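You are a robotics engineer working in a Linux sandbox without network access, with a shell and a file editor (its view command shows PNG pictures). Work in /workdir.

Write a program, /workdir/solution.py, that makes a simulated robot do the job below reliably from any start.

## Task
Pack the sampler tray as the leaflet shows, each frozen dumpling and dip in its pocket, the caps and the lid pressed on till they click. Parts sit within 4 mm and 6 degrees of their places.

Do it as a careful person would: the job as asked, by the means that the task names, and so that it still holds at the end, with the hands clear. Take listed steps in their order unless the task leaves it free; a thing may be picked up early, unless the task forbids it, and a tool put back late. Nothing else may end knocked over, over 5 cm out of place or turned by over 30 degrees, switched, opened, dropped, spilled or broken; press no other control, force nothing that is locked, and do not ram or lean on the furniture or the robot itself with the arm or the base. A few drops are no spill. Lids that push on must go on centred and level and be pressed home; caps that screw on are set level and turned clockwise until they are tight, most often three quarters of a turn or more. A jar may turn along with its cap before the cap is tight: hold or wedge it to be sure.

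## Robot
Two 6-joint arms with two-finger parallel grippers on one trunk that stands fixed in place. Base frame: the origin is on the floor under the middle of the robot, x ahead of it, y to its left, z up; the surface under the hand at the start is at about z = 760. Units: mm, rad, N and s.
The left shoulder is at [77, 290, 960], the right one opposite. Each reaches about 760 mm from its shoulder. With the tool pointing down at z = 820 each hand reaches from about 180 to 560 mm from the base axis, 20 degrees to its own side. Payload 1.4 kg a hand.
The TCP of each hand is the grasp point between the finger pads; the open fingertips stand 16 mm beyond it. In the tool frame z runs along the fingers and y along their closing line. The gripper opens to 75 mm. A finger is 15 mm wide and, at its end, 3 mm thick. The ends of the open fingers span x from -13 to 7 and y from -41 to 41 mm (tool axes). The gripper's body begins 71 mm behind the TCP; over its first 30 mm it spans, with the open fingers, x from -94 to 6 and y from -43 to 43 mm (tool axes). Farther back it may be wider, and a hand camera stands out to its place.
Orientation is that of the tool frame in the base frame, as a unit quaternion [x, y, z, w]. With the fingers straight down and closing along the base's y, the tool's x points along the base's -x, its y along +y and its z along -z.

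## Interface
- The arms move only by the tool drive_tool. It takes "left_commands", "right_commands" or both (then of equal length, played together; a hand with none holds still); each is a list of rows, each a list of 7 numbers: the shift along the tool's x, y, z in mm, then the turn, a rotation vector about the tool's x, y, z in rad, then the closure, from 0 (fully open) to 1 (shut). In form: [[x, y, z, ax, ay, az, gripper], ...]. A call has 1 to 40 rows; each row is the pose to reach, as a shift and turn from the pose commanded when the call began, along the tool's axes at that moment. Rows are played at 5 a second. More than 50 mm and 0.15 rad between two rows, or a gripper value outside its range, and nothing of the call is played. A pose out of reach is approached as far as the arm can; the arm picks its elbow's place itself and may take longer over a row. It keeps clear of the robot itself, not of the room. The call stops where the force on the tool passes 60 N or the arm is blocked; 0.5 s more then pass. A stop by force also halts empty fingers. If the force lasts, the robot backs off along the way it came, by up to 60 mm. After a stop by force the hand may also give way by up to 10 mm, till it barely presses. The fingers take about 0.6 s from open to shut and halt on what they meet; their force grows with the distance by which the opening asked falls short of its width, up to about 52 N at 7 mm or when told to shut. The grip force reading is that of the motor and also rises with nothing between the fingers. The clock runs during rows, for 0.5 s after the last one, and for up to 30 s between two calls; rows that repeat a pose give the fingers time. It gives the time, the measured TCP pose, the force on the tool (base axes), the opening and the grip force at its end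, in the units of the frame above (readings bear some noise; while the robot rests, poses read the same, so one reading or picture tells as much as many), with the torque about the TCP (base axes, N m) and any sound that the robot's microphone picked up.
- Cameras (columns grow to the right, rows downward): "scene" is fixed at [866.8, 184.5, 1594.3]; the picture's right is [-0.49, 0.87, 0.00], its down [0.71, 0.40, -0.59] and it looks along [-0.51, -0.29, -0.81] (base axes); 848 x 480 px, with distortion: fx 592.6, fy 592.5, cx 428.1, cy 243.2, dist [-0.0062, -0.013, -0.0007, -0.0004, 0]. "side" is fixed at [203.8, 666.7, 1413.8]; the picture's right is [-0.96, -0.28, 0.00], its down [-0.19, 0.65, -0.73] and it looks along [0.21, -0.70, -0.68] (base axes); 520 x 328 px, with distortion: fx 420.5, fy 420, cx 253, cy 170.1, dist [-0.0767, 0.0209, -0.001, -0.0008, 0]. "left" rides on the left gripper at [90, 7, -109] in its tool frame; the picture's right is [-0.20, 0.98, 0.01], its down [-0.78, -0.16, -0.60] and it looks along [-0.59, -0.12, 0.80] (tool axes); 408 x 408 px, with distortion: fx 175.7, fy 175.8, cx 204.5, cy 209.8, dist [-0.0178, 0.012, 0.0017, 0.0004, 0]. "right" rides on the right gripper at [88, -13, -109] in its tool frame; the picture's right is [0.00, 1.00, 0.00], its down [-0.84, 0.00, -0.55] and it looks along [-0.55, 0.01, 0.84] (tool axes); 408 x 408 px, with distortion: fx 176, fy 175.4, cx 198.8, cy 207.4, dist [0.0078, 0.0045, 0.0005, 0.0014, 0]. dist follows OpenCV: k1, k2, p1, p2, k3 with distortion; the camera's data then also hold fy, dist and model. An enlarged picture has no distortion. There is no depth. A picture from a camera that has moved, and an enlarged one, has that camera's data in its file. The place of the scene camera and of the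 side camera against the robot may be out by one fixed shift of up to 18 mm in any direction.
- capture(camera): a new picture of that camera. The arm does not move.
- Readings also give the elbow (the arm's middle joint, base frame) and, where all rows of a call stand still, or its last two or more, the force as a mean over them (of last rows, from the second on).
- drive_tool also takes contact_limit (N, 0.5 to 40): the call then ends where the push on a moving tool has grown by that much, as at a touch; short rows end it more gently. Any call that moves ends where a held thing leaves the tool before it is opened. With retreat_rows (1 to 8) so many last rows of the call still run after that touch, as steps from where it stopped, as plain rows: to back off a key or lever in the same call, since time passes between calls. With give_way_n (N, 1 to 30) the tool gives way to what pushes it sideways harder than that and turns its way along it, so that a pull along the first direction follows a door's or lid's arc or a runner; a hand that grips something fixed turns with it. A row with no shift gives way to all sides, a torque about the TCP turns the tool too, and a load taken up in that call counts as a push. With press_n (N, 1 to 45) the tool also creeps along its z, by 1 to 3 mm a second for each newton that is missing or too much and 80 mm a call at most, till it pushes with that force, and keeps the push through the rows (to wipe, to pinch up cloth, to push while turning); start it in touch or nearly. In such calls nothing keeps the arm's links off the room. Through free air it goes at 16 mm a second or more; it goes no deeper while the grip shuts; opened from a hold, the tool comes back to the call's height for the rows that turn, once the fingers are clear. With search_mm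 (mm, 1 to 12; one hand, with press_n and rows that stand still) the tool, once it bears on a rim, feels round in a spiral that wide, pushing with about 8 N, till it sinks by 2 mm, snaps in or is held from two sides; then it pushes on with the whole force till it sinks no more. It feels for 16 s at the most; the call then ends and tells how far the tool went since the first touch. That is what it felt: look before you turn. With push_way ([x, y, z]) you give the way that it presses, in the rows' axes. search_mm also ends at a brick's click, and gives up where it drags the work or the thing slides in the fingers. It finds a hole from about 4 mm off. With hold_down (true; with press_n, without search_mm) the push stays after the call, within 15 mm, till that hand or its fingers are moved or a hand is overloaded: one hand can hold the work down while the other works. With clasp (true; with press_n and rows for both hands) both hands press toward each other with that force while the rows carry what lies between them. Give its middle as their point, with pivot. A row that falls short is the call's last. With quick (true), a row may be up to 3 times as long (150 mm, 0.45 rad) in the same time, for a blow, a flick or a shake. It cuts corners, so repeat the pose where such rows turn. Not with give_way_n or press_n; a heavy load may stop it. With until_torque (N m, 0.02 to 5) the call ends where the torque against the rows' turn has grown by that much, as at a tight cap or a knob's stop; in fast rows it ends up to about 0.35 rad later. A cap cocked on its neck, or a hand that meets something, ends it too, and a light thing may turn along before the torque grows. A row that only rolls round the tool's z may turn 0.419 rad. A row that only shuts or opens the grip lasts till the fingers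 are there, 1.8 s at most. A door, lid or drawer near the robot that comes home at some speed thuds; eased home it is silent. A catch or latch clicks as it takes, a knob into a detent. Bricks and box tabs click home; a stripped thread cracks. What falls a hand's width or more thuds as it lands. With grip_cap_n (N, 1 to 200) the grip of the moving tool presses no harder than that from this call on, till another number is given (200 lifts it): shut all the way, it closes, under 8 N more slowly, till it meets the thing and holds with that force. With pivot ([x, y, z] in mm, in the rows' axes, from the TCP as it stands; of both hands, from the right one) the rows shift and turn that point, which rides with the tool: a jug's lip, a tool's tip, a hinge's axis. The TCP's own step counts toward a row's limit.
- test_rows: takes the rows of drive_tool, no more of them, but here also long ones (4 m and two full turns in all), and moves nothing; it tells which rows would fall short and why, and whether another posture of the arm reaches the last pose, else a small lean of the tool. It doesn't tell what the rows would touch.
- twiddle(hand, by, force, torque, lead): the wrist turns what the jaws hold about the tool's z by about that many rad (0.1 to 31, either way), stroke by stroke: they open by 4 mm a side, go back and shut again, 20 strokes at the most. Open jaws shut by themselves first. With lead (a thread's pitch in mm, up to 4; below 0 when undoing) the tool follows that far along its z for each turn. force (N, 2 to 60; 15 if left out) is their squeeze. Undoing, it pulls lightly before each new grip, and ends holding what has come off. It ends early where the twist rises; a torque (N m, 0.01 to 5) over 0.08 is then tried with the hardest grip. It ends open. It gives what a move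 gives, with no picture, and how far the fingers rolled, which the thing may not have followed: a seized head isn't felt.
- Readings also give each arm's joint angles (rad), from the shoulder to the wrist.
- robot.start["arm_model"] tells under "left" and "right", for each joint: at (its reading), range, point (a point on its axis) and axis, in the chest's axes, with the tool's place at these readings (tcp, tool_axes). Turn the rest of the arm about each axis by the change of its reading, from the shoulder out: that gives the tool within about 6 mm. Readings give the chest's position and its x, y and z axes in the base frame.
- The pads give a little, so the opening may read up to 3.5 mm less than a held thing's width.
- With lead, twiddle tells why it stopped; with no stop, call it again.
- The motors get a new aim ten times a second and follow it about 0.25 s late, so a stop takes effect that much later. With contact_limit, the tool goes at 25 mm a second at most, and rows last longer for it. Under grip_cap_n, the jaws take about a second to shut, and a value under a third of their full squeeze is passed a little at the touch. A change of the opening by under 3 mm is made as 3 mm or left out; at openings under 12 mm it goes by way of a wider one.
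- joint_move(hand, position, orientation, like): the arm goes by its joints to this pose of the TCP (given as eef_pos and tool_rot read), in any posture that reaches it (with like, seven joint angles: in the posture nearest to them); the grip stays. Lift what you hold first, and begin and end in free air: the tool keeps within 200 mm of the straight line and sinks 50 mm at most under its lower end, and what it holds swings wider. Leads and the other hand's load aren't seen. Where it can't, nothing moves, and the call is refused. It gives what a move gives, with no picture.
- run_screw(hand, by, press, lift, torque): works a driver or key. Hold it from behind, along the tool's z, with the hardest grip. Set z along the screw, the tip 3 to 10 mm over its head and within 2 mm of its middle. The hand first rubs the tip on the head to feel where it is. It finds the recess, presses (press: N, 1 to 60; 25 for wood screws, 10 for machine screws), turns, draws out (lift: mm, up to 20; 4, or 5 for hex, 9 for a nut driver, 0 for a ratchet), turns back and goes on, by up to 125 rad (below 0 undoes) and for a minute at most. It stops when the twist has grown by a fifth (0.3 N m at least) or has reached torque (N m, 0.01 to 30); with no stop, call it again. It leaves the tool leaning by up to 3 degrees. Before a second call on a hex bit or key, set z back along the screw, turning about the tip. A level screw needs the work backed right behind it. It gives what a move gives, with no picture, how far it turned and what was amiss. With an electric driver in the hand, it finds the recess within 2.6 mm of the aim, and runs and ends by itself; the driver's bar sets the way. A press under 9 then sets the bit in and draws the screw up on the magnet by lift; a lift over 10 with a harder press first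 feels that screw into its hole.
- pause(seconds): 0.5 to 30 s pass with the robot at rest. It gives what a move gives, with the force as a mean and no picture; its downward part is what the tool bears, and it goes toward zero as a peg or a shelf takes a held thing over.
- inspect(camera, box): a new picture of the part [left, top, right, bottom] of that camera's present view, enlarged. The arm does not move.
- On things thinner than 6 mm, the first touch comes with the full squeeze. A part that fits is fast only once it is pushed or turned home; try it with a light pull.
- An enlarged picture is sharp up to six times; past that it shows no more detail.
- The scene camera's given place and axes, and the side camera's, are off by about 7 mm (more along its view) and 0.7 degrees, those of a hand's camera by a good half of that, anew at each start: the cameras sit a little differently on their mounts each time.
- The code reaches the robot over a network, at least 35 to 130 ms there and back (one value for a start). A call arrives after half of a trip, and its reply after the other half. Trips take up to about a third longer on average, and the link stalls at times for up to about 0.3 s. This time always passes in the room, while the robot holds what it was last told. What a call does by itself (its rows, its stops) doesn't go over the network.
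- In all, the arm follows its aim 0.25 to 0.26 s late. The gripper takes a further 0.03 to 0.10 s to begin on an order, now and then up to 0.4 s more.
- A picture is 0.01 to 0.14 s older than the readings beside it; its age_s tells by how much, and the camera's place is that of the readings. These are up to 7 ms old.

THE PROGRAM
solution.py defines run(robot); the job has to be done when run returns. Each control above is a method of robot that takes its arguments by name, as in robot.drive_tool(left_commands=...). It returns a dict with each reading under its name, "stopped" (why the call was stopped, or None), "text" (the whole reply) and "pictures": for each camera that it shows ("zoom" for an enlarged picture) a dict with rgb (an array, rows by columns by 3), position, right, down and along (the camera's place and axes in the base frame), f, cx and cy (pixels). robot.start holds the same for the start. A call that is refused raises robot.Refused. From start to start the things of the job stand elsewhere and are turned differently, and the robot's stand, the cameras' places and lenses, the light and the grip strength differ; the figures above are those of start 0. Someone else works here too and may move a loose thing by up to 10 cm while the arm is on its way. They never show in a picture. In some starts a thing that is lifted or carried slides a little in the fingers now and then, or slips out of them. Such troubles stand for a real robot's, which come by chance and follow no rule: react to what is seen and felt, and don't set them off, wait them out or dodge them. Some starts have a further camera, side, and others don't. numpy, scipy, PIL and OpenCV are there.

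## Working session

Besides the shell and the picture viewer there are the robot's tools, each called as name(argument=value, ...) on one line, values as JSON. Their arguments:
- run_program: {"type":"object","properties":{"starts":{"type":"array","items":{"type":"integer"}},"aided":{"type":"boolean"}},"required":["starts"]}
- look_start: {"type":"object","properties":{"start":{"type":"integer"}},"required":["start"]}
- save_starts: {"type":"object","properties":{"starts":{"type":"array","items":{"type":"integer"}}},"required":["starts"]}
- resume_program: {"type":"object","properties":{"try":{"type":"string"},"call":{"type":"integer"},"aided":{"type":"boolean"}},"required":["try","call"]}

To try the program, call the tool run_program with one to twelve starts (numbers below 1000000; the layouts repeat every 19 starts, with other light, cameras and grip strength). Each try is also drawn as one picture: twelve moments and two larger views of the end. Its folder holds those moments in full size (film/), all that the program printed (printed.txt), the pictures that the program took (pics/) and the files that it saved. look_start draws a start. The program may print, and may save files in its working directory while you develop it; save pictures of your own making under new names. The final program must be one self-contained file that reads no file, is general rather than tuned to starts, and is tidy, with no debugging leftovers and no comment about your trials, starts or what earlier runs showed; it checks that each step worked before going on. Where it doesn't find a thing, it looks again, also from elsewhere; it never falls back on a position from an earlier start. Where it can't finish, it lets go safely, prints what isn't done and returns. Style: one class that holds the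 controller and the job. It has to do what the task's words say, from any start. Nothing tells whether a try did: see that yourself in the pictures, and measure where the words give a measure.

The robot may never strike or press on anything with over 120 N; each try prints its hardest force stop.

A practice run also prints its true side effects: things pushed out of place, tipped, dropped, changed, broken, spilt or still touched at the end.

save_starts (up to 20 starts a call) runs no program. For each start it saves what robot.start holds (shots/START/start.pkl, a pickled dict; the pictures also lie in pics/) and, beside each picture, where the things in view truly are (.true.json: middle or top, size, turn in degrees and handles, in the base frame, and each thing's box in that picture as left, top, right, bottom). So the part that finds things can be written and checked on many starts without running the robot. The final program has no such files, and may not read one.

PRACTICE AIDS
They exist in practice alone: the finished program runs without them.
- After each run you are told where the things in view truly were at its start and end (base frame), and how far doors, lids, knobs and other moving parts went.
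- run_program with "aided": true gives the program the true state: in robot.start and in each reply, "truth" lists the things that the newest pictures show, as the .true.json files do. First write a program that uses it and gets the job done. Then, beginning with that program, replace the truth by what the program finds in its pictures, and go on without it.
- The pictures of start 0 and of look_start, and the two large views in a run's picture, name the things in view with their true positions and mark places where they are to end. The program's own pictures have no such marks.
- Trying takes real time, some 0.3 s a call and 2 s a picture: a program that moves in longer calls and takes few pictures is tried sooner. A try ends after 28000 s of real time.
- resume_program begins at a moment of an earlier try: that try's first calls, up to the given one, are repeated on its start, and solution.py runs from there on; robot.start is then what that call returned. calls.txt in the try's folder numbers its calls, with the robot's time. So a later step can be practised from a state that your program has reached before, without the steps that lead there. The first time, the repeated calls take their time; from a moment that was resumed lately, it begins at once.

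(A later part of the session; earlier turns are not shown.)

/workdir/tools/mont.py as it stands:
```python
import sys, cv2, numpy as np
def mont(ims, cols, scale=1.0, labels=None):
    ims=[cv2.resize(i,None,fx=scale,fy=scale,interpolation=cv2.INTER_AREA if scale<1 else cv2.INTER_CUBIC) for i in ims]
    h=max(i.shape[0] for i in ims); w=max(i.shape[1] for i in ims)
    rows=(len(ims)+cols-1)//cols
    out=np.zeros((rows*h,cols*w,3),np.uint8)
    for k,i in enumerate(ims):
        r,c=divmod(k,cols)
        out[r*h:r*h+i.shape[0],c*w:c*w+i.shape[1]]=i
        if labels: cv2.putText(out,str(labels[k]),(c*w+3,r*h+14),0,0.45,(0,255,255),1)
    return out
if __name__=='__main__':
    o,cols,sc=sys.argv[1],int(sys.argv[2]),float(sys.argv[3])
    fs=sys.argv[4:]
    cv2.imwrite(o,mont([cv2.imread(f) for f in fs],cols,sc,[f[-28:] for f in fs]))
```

View /workdir/view/a.png

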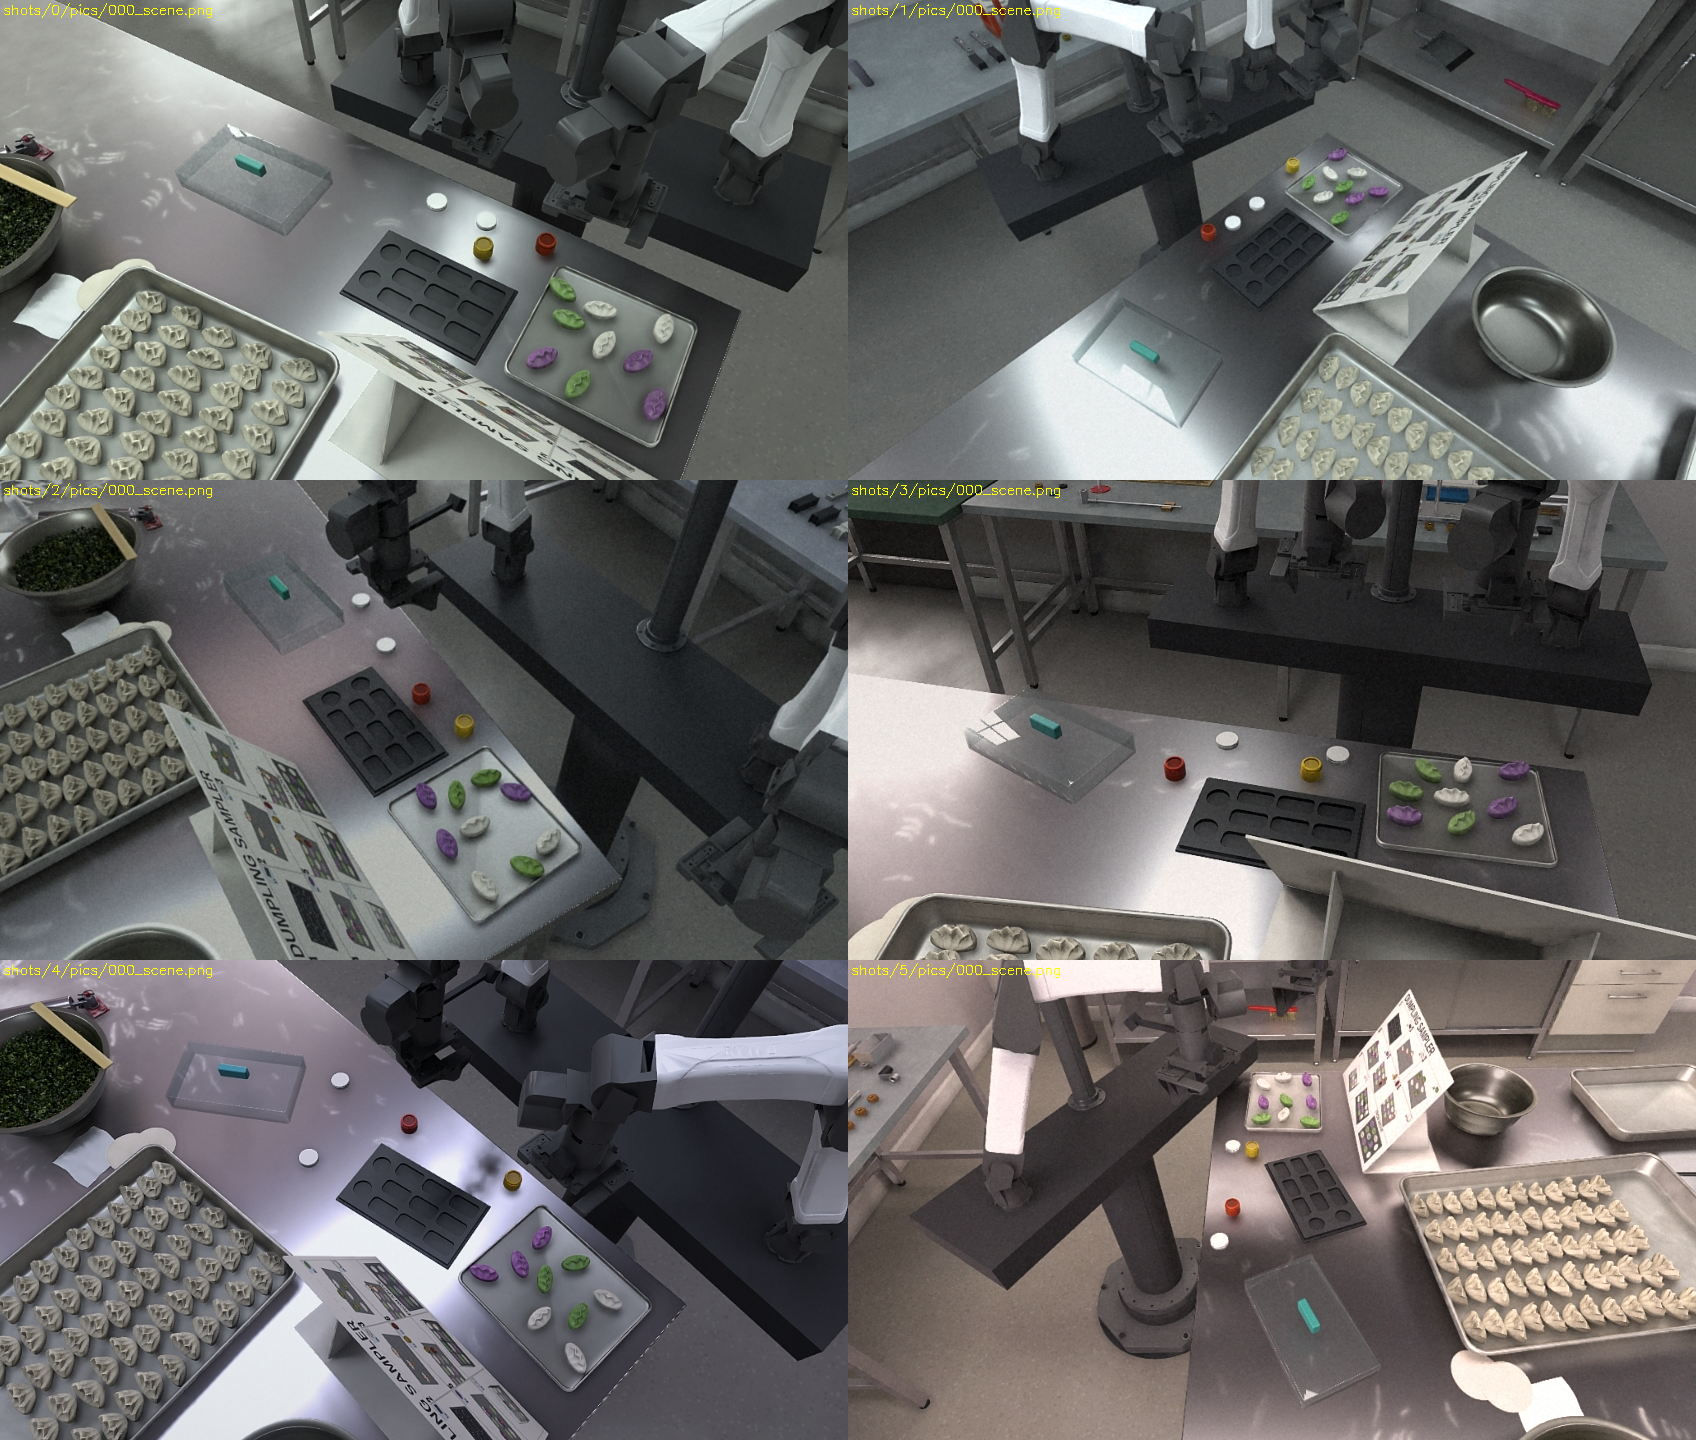

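View /workdir/view/b.png

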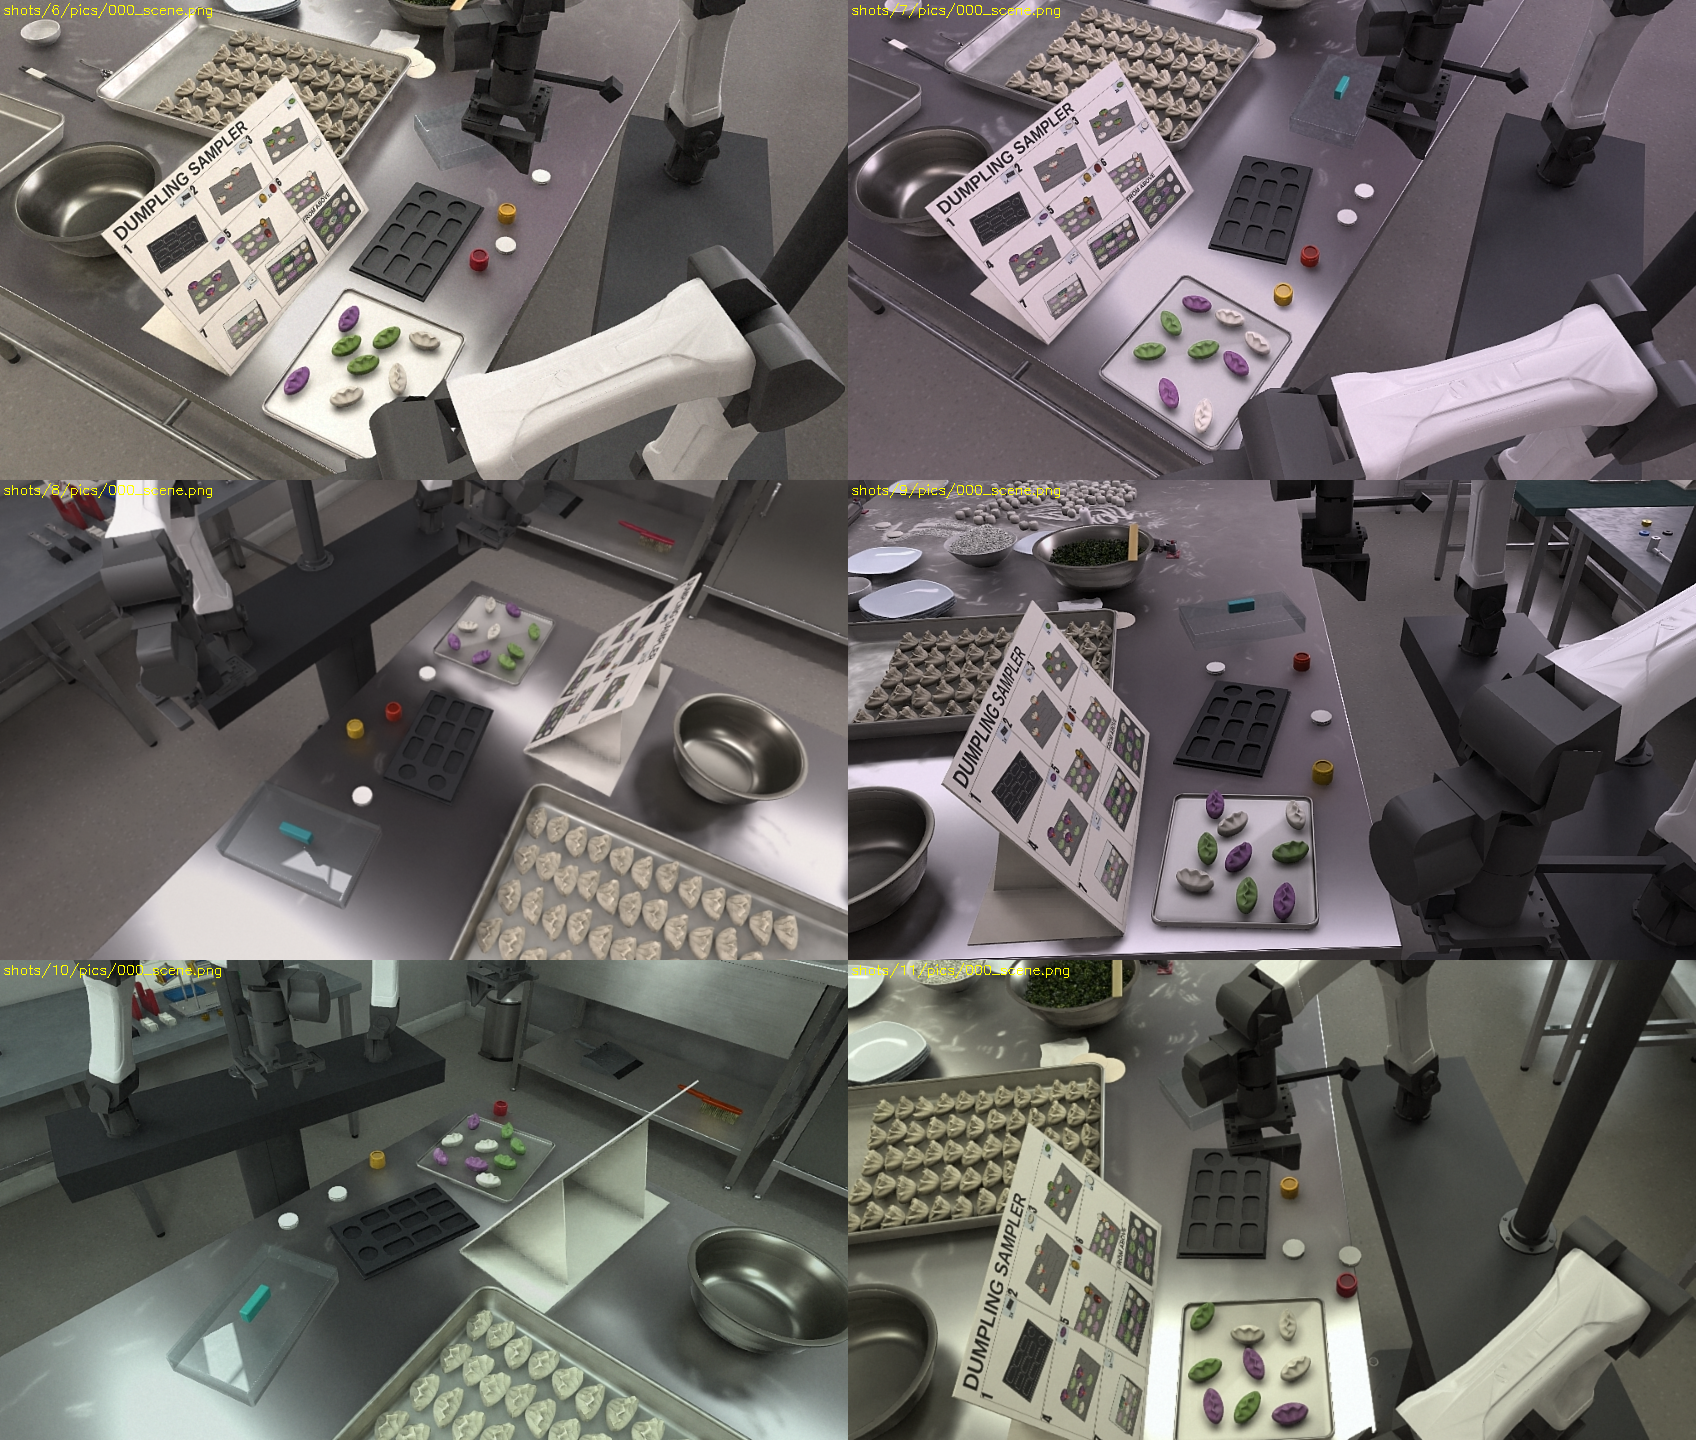

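View /workdir/view/c.png

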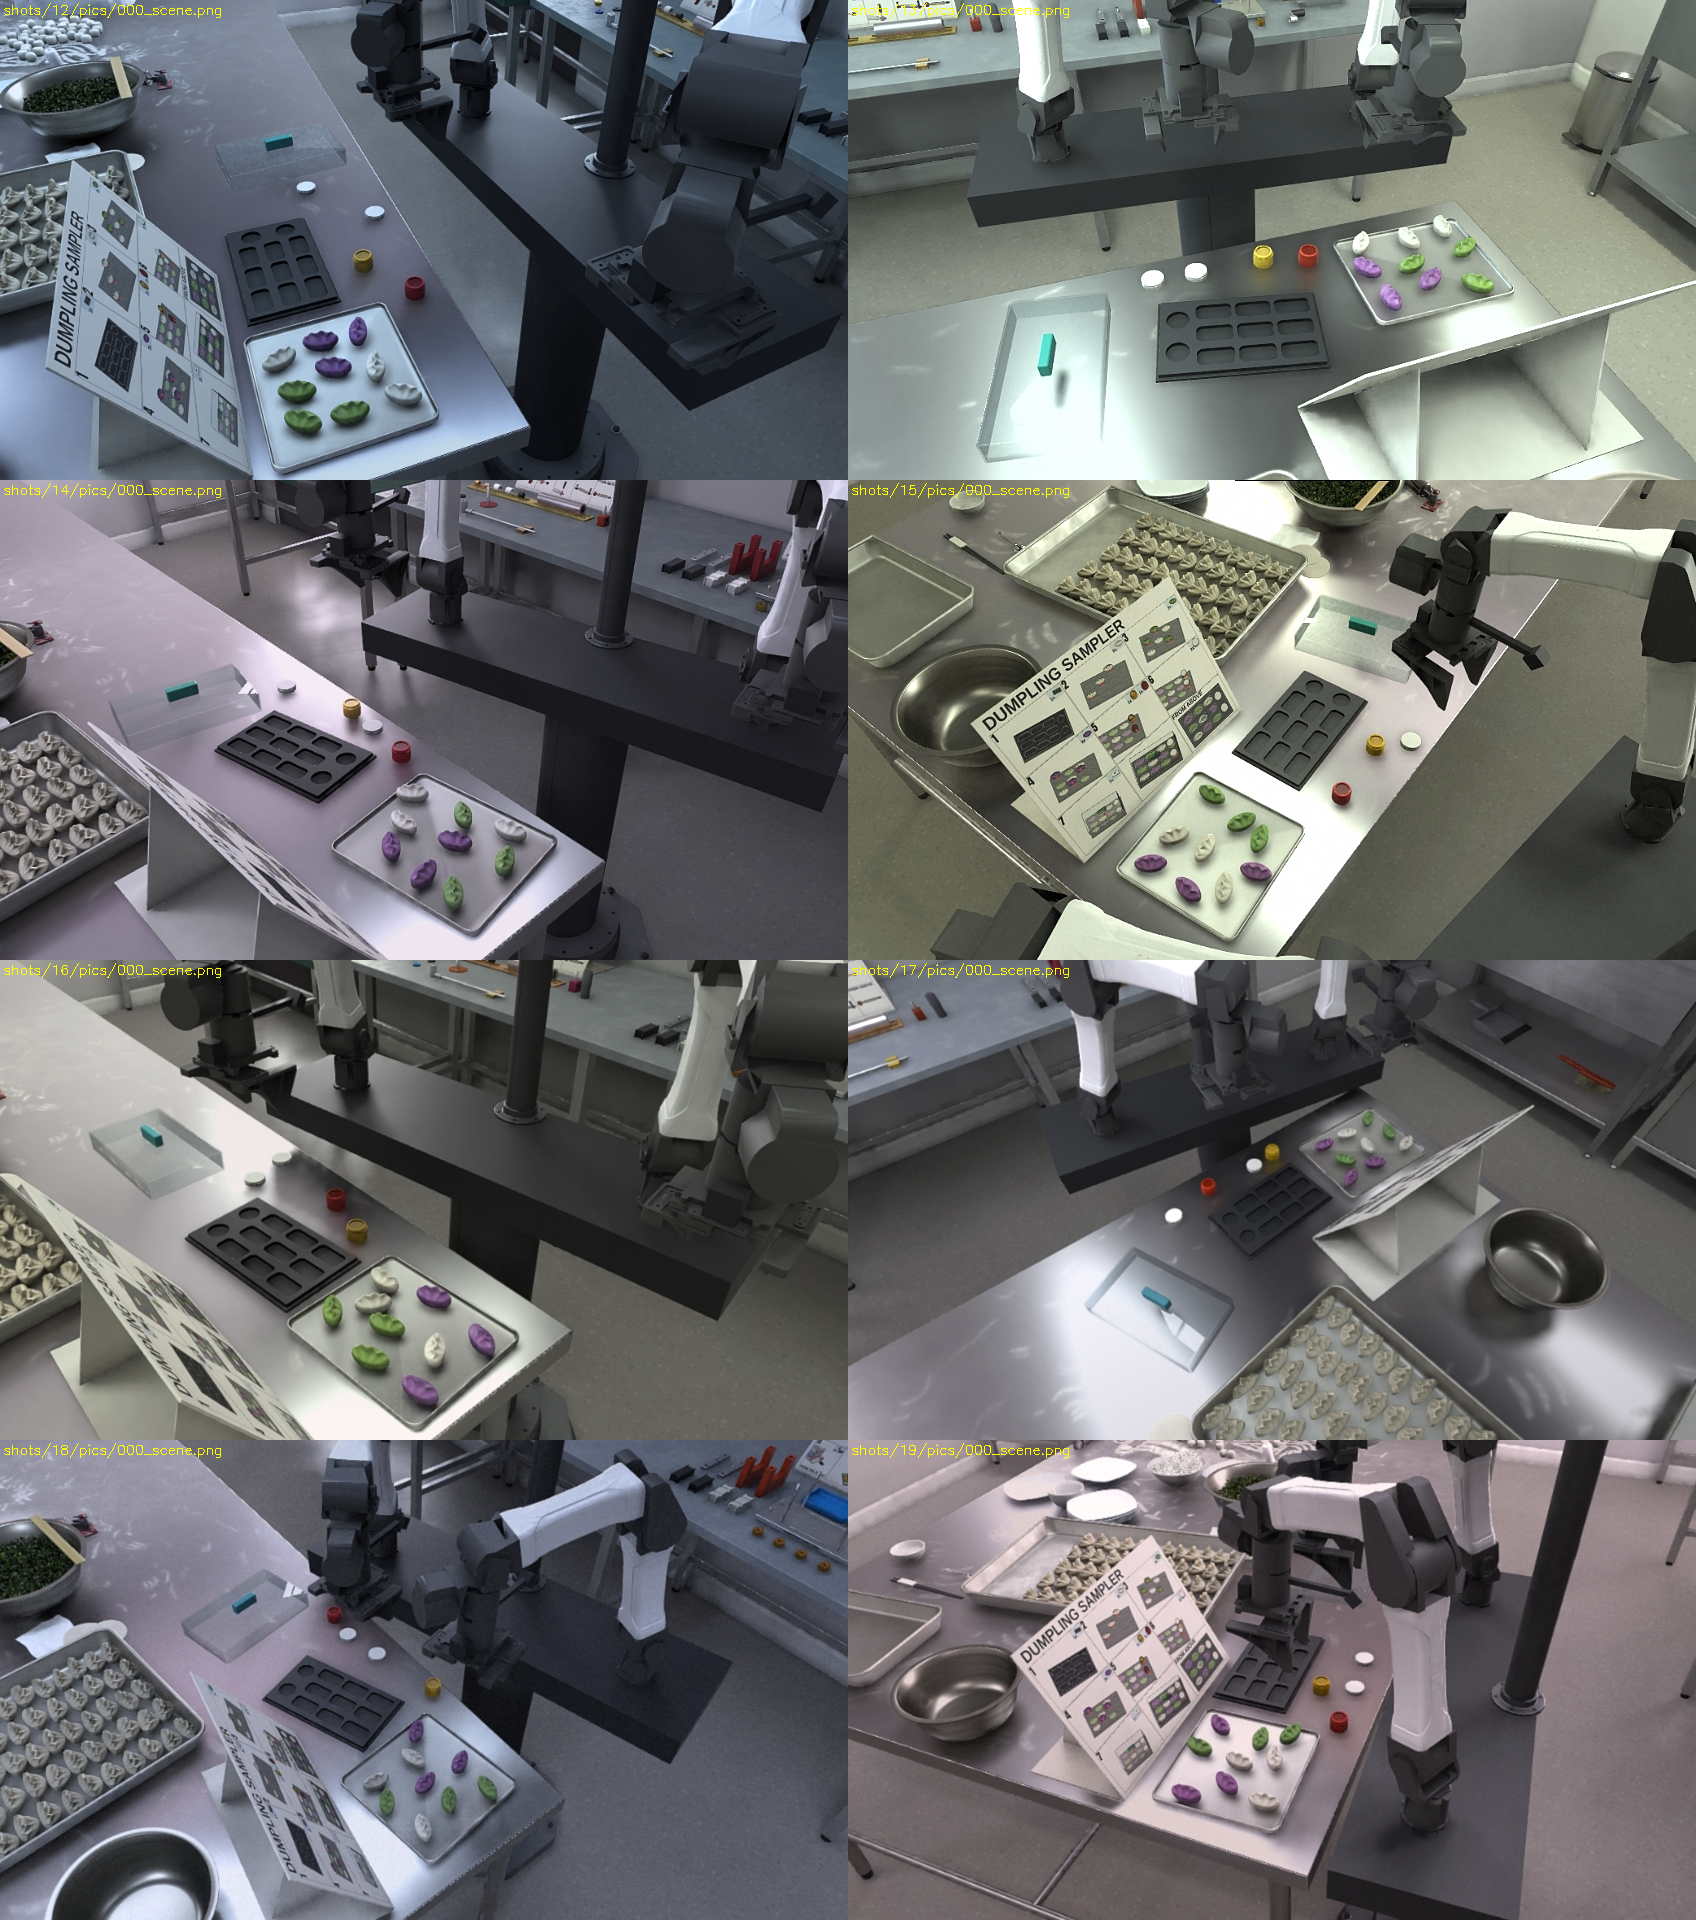

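```bash
cd /workdir; python3 - <<'E'
import json,pickle
for s in range(16,20):
    d=pickle.load(open(f'shots/{s}/start.pkl','rb'))
    T={}
    for c in d['pictures']:
        for t in json.load(open(f'shots/{s}/pics/000_{c}.true.json'))['things']:
            if 'tilt' not in t: print('  ??',c,t); continue
            T[(t['name'],tuple(t['centre']))]=t
    print(s,list(d['pictures']),d['left_eef_pos'],d['right_eef_pos'],d['pictures']['scene']['position'])
    dm=[t for t in T.values() if 'dumpling' in t['name'] and 'tray' not in t['name']]
    print('   ',[(t['name'].split()[0]+t['name'].split()[-1],[int(v) for v in t['centre']],[int(v) for v in t['size']],int(t['yaw']),t['tilt']) for t in T.values() if t not in dm])
E
```

```text
  ?? scene {'name': 'dumpling', 'centre': [631.0, -303.0, 762.0], 'corners': [[621.0, -283.0, 764.0], [625.0, -326.0, 764.0], [638.0, -333.0, 763.0], [638.0, -278.0, 759.0]], 'top_z': 777.0, 'box': [60, 301, 82, 324]}
  ?? right {'name': 'dumpling', 'centre': [631.0, -303.0, 762.0], 'corners': [[621.0, -283.0, 764.0], [625.0, -326.0, 764.0], [638.0, -333.0, 763.0], [638.0, -278.0, 759.0]], 'top_z': 777.0}
  ?? left {'name': 'dumpling', 'centre': [631.0, -303.0, 762.0], 'corners': [[621.0, -283.0, 764.0], [625.0, -326.0, 764.0], [638.0, -333.0, 763.0], [638.0, -278.0, 759.0]], 'top_z': 777.0}
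  ?? side {'name': 'dumpling', 'centre': [631.0, -303.0, 762.0], 'corners': [[621.0, -283.0, 764.0], [625.0, -326.0, 764.0], [638.0, -333.0, 763.0], [638.0, -278.0, 759.0]], 'top_z': 777.0}
16 ['scene', 'right', 'left', 'side'] [278.1, 438.4, 990.2] [337.4, -203.6, 965.0] [ 899.5  547.2 1406.6]
    [('blacktray', [403, -147, 756], [245, 146, 11], -91, 0), ('redpot', [254, -154, 764], [33, 33, 27], -150, 0), ('yellowpot', [294, -70, 764], [33, 33, 27], 1, 0), ('whitecap', [293, -319, 756], [36, 36, 10], 167, 0), ('whitecap', [217, -334, 756], [36, 36, 10], -3, 0), ('clearlid', [362, -518, 781], [242, 144, 61], 84, 0)]
17 ['scene', 'right', 'left', 'side'] [300.6, 257.4, 1027.1] [267.0, -64.4, 1011.7] [ 963.5 -304.6 1607.3]
    [('blacktray', [395, -38, 769], [253, 151, 12], -77, 0), ('redpot', [280, -143, 776], [34, 34, 27], -96, 0), ('yellowpot', [252, 40, 776], [34, 34, 27], 154, 0), ('whitecap', [263, -16, 768], [38, 38, 10], 131, 0), ('whitecap', [315, -243, 768], [38, 38, 10], 78, 0), ('clearlid', [514, -342, 794], [250, 148, 63], -147, 0), ('frozentray', [346, 247, 768], [254, 212, 11], -82, 0)]
18 ['scene', 'right', 'left', 'side'] [309.7, 122.1, 977.2] [313.2, -113.4, 976.8] [1002.   488.2 1764.3]
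    [('blacktray', [400, -150, 767], [240, 143, 11], -84, 0), ('redpot', [221, -308, 775], [32, 32, 26], -170, 0), ('yellowpot', [259, -14, 775], [32, 32, 26], 60, 0), ('whitecap', [251, -163, 766], [36, 36, 10], 20, 0), ('whitecap', [245, -249, 766], [36, 36, 10], 146, 0), ('clearlid', [339, -455, 791], [238, 141, 60], 178, 0), ('frozentray', [440, 111, 767], [230, 227, 11], -97, 0)]
19 ['scene', 'right', 'left', 'side'] [303.2, 139.1, 975.3] [268.0, -70.7, 1009.2] [  41.5  952.9 1577.6]
    [('blacktray', [424, -68, 766], [251, 150, 12], -91, 0), ('redpot', [247, 62, 774], [34, 34, 27], -147, 0), ('yellowpot', [307, -27, 774], [34, 34, 27], -32, 0), ('whitecap', [246, -51, 765], [37, 37, 10], -85, 0), ('whitecap', [251, -149, 765], [37, 37, 10], -86, 0), ('clearlid', [375, -466, 791], [249, 148, 62], -90, 0), ('frozentray', [381, 213, 766], [236, 223, 11], -90, 0)]
```

```bash
cd /workdir && cat > solution.py <<'E'
import numpy as np, cv2, time
def run(robot):
    s=robot.start
    print(s.get('truth'))
    def sv(n,r):
        p=r['pictures']['zoom']; print(n,p['rgb'].shape,{k:v for k,v in p.items() if k!='rgb'},r.get('time_s'), list(r.keys()))
    sv('a',robot.inspect(camera='scene',box=[90,70,380,380]))
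    sv('b',robot.inspect(camera='scene',box=[260,160,380,280]))
    sv('c',robot.inspect(camera='left',box=[0,0,408,408]))
    sv('d',robot.inspect(camera='right',box=[100,100,300,300]))
    sv('e',robot.inspect(camera='right',box=[170,200,238,268]))
    r=robot.capture(camera='left'); print(r['text'])
    r=robot.drive_tool(left_commands=[[0,0,0,0,0,0,1]]*3); print(r['text'], list(r['pictures']), list(r.keys()))
    r=robot.test_rows(left_commands=[[-600,0,0,0,0,0,1]]); print(r)
    r=robot.pause(seconds=0.5); print(r['text'])
    print([a for a in dir(robot) if not a.startswith('_')])
E
```

```text
(no output)
```

run_program(starts=[6], aided=true)

```text
start 6: the program ran to its end; ended at 3 s after 9 calls; force stops 0; side effects: none; picture: runs/002_start6/film.png
truly, at the start (base frame, mm): black sampler tray middle [477.0, -112.0, 757.0], turned -101.0 degrees; frozen white dumpling middle [424.0, 174.0, 770.0], turned 111.0 degrees; frozen white dumpling middle [485.0, 222.0, 770.0], turned -144.0 degrees; frozen white dumpling middle [405.0, 98.0, 770.0], turned 0.0 degrees; frozen green dumpling middle [517.0, 142.0, 770.0], turned 50.0 degrees; frozen green dumpling middle [481.0, 166.0, 770.0], turned -143.0 degrees; frozen green dumpling middle [462.0, 111.0, 770.0], turned -126.0 degrees; frozen purple dumpling middle [565.0, 220.0, 770.0], turned 73.0 degrees; frozen purple dumpling middle [408.0, 245.0, 770.0], turned -179.0 degrees; frozen purple dumpling middle [531.0, 95.0, 770.0], turned 80.0 degrees; red dip pot middle [362.0, -84.0, 764.0], turned 75.0 degrees; yellow dip pot middle [340.0, -205.0, 764.0], turned -177.0 degrees; white pot cap middle [326.0, -135.0, 756.0], turned -122.0 degrees; white pot cap middle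 [298.0, -326.0, 756.0], turned 101.0 degrees; clear sampler lid middle [441.0, -421.0, 781.0], turned -141.0 degrees; frozen dumpling tray middle [472.0, 171.0, 757.0], turned -99.0 degrees
truly, at the end (base frame, mm): black sampler tray middle [477.0, -112.0, 757.0], turned -101.0 degrees; frozen white dumpling middle [424.0, 174.0, 770.0], turned 111.0 degrees; frozen white dumpling middle [485.0, 222.0, 770.0], turned -144.0 degrees; frozen white dumpling middle [405.0, 98.0, 770.0], turned 0.0 degrees; frozen green dumpling middle [517.0, 142.0, 770.0], turned 50.0 degrees; frozen green dumpling middle [481.0, 166.0, 770.0], turned -143.0 degrees; frozen green dumpling middle [462.0, 111.0, 770.0], turned -126.0 degrees; frozen purple dumpling middle [565.0, 220.0, 770.0], turned 73.0 degrees; frozen purple dumpling middle [408.0, 245.0, 770.0], turned -179.0 degrees; frozen purple dumpling middle [531.0, 95.0, 770.0], turned 80.0 degrees; red dip pot middle [362.0, -84.0, 764.0], turned 75.0 degrees; yellow dip pot middle [340.0, -205.0, 764.0], turned -177.0 degrees; white pot cap middle [326.0, -135.0, 756.0], turned -122.0 degrees; white pot cap middle [298.0, -326.0, 756.0], turned 101.0 degrees; clear sampler lid middle [441.0, -421.0, 781.0], turned -141.0 degrees; frozen dumpling tray middle [472.0, 171.0, 757.0], turned -99.0 degrees
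lt': 0, 'foot_top_z': [755.0, 784.0]}, {'name': 'frozen green dumpling', 'centre': [481.0, 166.0, 770.0], 'size': [51.0, 26.0, 29.0], 'yaw': -143.0, 'tilt': 0, 'foot_top_z': [755.0, 784.0]}, {'name': 'frozen green dumpling', 'centre': [462.0, 111.0, 770.0], 'size': [51.0, 26.0, 29.0], 'yaw': -126.0, 'tilt': 0, 'foot_top_z': [755.0, 784.0]}, {'name': 'frozen purple dumpling', 'centre': [565.0, 220.0, 770.0], 'size': [51.0, 26.0, 29.0], 'yaw': 73.0, 'tilt': 0, 'foot_top_z': [755.0, 784.0]}, {'name': 'frozen purple dumpling', 'centre': [408.0, 245.0, 770.0], 'size': [51.0, 26.0, 29.0], 'yaw': -179.0, 'tilt': 0, 'foot_top_z': [755.0, 784.0]}, {'name': 'frozen purple dumpling', 'centre': [531.0, 95.0, 770.0], 'size': [51.0, 26.0, 29.0], 'yaw': 80.0, 'tilt': 0, 'foot_top_z': [755.0, 784.0]}, {'name': 'red dip pot', 'centre': [362.0, -84.0, 764.0], 'size': [32.0, 32.0, 26.0], 'yaw': 75.0, 'tilt': 0, 'foot_top_z': [751.0, 778.0]}, {'name': 'yellow dip pot', 'centre': [340.0, -205.0, 764.0], 'size': [32.0, 32.0, 26.0], 'yaw': -177.0, 'tilt': 0, 'foot_top_z': [751.0, 778.0]}, {'name': 'white pot cap', 'centre': [326.0, -135.0, 756.0], 'size': [36.0, 36.0, 10.0], 'yaw': -122.0, 'tilt': 0, 'foot_top_z': [751.0, 761.0]}, {'name': 'white pot cap', 'centre': [298.0, -326.0, 756.0], 'size': [36.0, 36.0, 10.0], 'yaw': 101.0, 'tilt': 0, 'foot_top_z': [751.0, 761.0]}, {'name': 'clear sampler lid', 'centre': [441.0, -421.0, 781.0], 'size': [239.0, 142.0, 60.0], 'yaw': -141.0, 'tilt': 0, 'foot_top_z': [751.0, 811.0]}, {'name': 'frozen dumpling tray', 'centre': [472.0, 171.0, 757.0], 'size': [248.0, 223.0, 11.0], 'yaw': -99.0, 'tilt': 0, 'foot_top_z': [751.0, 762.0]}], 'pictures': {}}
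time_s: 3.0
left_eef_pos: [267.4, 459.0, 964.0]
left_tool_rot: [-0.004, 1.0, 0.003, -0.002]
left_wrist_force: [-0.3, 0.4, -1.3]
left_mean force: [-0.04, 0.33, -0.07]
left_ft_torque: [0.0, 0.0, 0.0]
left_finger_gap: 0.0
left_grip_force: 42.1
left_joint angles: [-0.56, 0.098, 0.0, 1.787, 1.257, 1.578, -0.553]
left_elbow: [99.0, 324.1, 1222.9]
right_eef_pos: [308.3, -126.5, 992.9]
right_tool_rot: [-0.003, 1.0, 0.009, 0.001]
right_wrist_force: [0.3, 0.4, -0.6]
right_mean force: [-0.28, -0.13, -0.32]
right_ft_torque: [-0.01, 0.0, -0.04]
right_finger_gap: 75.0
right_grip_force: 0.1
right_joint angles: [0.529, 0.251, 0.0, 1.489, 1.389, 1.557, 0.524]
right_elbow: [134.2, -256.9, 1216.1]
chest position: [-0.1, 0.1, 960.0]
chest axes: [[1.0, 0.0, 0.0], [0.0, 1.0, 0.0], [0.0, 0.0, 1.0]]
['Refused', 'start']
```

```bash
cd /workdir && ls -R runs/002_start6 | head -50; cat runs/002_start6/calls.txt; grep -v "^\[{'name" runs/002_start6/printed.txt | cut -c1-700 | head -70
```

```text
runs/002_start6:
calls.txt
film
film.png
pics
printed.txt
solution.py

runs/002_start6/film:
00_0s.png
01_0s.png
02_0s.png
03_0s.png
04_0s.png
05_0s.png
06_3s.png
07_3s.png
08_3s.png
09_3s.png
10_3s.png
11_3s.png

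runs/002_start6/pics:
000_left.json
000_left.png
000_right.json
000_right.png
000_scene.json
000_scene.png
000_side.json
000_side.png
001_zoom.json
001_zoom.png
002_zoom.json
002_zoom.png
003_zoom.json
003_zoom.png
004_zoom.json
004_zoom.png
005_zoom.json
005_zoom.png
006_left.json
006_left.png
1 0.1 s inspect
2 0.1 s inspect
3 0.2 s inspect
4 0.2 s inspect
5 0.3 s inspect
6 0.3 s capture
7 1.9 s drive_tool
8 1.9 s test_rows
9 3.0 s pause
a (482, 848, 3) {'position': array([ 254.9,  624.4, 1634.1]), 'right': array([-0.9593, -0.2823,  0.    ]), 'down': array([-0.2137,  0.7264, -0.6532]), 'along': array([ 0.1844, -0.6266, -0.7572]), 'f': 1021.3, 'cx': 680.3, 'cy': 275.9, 'age_s': 0.106} None ['stopped', 'text', '1.56 times; it has an f, cx and cy of its own', 'truth', 'pictures']
b (482, 848, 3) {'position': array([ 254.9,  624.4, 1634.1]), 'right': array([-0.9593, -0.2823,  0.    ]), 'down': array([-0.2137,  0.7264, -0.6532]), 'along': array([ 0.1844, -0.6266, -0.7572]), 'f': 2637.2, 'cx': 844.3, 'cy': 351.9, 'age_s': 0.089} None ['stopped', 'text', '4.02 times; it has an f, cx and cy of its own', 'truth', 'pictures']
c (408, 408, 3) {'position': array([ 185.4,  468.5, 1068.9]), 'right': array([0.0987, 0.99  , 0.1009]), 'down': array([ 0.7519, -0.1406,  0.6441]), 'along': array([ 0.6519,  0.0122, -0.7582]), 'f': 158.2, 'cx': 198.4, 'cy': 207.2, 'age_s': 0.113} None ['stopped', 'text', '0.97 times; it has an f, cx and cy of its own', 'truth', 'pictures']
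d (408, 408, 3) {'position': array([ 222.5, -132. , 1099.9]), 'right': array([-0.0805,  0.9966, -0.021 ]), 'down': array([0.8214, 0.0782, 0.565 ]), 'along': array([ 0.5647,  0.0282, -0.8248]), 'f': 360.7, 'cx': 205.3, 'cy': 203.7, 'age_s': 0.116} None ['stopped', 'text', '2.03 times; it has an f, cx and cy of its own', 'truth', 'pictures']
e (408, 408, 3) {'position': array([ 222.5, -132. , 1099.9]), 'right': array([-0.0805,  0.9966, -0.021 ]), 'down': array([0.8214, 0.0782, 0.5651]), 'along': array([ 0.5647,  0.0282, -0.8248]), 'f': 1061.7, 'cx': 185.0, 'cy': -0.1, 'age_s': 0.099} None ['stopped', 'text', '5.97 times; it has an f, cx and cy of its own', 'truth', 'pictures']
taken
time_s: 1.9
left_eef_pos: [267.4, 459.0, 964.0]
left_tool_rot: [-0.004, 1.0, 0.003, -0.002]
left_wrist_force: [0.4, -0.9, -0.5]
left_mean force: [-0.01, -0.1, 0.24]
left_ft_torque: [0.02, 0.0, 0.0]
left_finger_gap: 0.0
left_grip_force: 42.6
left_joint angles: [-0.56, 0.098, 0.0, 1.787, 1.257, 1.578, -0.553]
left_elbow: [99.0, 324.1, 1222.9]
right_eef_pos: [308.3, -126.5, 992.9]
right_tool_rot: [-0.003, 1.0, 0.009, 0.001]
right_wrist_force: [0.2, 1.0, 0.1]
right_mean force: [0.08, -0.05, -0.03]
right_ft_torque: [0.0, -0.01, -0.01]
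right_finger_gap: 75.0
right_grip_force: 0.0
right_joint angles: [0.529, 0.251, 0.0, 1.489, 1.389, 1.557, 0.524]
right_elbow: [134.2, -256.9, 1216.1]
left joints allow a turn about the tool's z of: [1.571, -2.793]
chest position: [-0.1, 0.1, 960.0]
chest axes: [[1.0, 0.0, 0.0], [0.0, 1.0, 0.0], [0.0, 0.0, 1.0]] [] ['stopped', 'text', 'time_s', 'left_eef_pos', 'left_tool_rot', 'left_wrist_force', 'left_mean force', 'left_ft_torque', 'left_finger_gap', 'left_grip_force', 'left_joint angles', 'left_elbow', 'right_eef_pos', 'right_tool_rot', 'right_wrist_force', 'right_mean force', 'right_ft_torque', 'right_finger_gap', 'right_grip_force', 'right_joint angles', 'right_elbow', "left joints allow a turn about the tool's z of", 'chest position', 'chest axes', 'truth', 'pictures']
{'stopped': None, 'text': 'left hand would fall short: row 1 (row 1: joint 4 at its end (1 is at the shoulder); short by 431.0 mm and 0.0 rad; no clear posture reaches the last pose from here)', 'left hand would fall short': 'row 1 (row 1: joint 4 at its end (1 is at the shoulder); short by 431.0 mm and 0.0 rad; no clear posture reaches the last pose from here)', 'truth': [{'name': 'black sampler tray', 'centre': [477.0, -112.0, 757.0], 'size': [242.0, 144.0, 11.0], 'yaw': -101.0, 'tilt': 0, 'foot_top_z': [751.0, 763.0]}, {'name': 'frozen white dumpling', 'centre': [424.0, 174.0, 770.0], 'size': [51.0, 26.0, 29.0], 'yaw': 111.0, 'tilt': 0, 'foot_top_z': [755.0, 784.0]}, {'name': 'frozen whit
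time_s: 3.0
left_eef_pos: [267.4, 459.0, 964.0]
left_tool_rot: [-0.004, 1.0, 0.003, -0.002]
left_wrist_force: [-0.3, 0.4, -1.3]
left_mean force: [-0.04, 0.33, -0.07]
left_ft_torque: [0.0, 0.0, 0.0]
left_finger_gap: 0.0
left_grip_force: 42.1
left_joint angles: [-0.56, 0.098, 0.0, 1.787, 1.257, 1.578, -0.553]
left_elbow: [99.0, 324.1, 1222.9]
right_eef_pos: [308.3, -126.5, 992.9]
right_tool_rot: [-0.003, 1.0, 0.009, 0.001]
right_wrist_force: [0.3, 0.4, -0.6]
right_mean force: [-0.28, -0.13, -0.32]
right_ft_torque: [-0.01, 0.0, -0.04]
right_finger_gap: 75.0
right_grip_force: 0.1
right_joint angles: [0.529, 0.251, 0.0, 1.489, 1.389, 1.557, 0.524]
right_elbow: [134.2, -256.9, 1216.1]
chest position: [-0.1, 0.1, 960.0]
chest axes: [[1.0, 0.0, 0.0], [0.0, 1.0, 0.0], [0.0, 0.0, 1.0]]
['Refused', 'start']
```

```bash
cd /workdir && python3 tools/mont.py view/a.png 1 1.5 runs/002_start6/pics/00{1,2}_zoom.png; python3 tools/mont.py view/b.png 3 1.3 runs/002_start6/pics/00{0_left,0_right,3_zoom,4_zoom,5_zoom,6_left}.png
```

```text
(no output)
```

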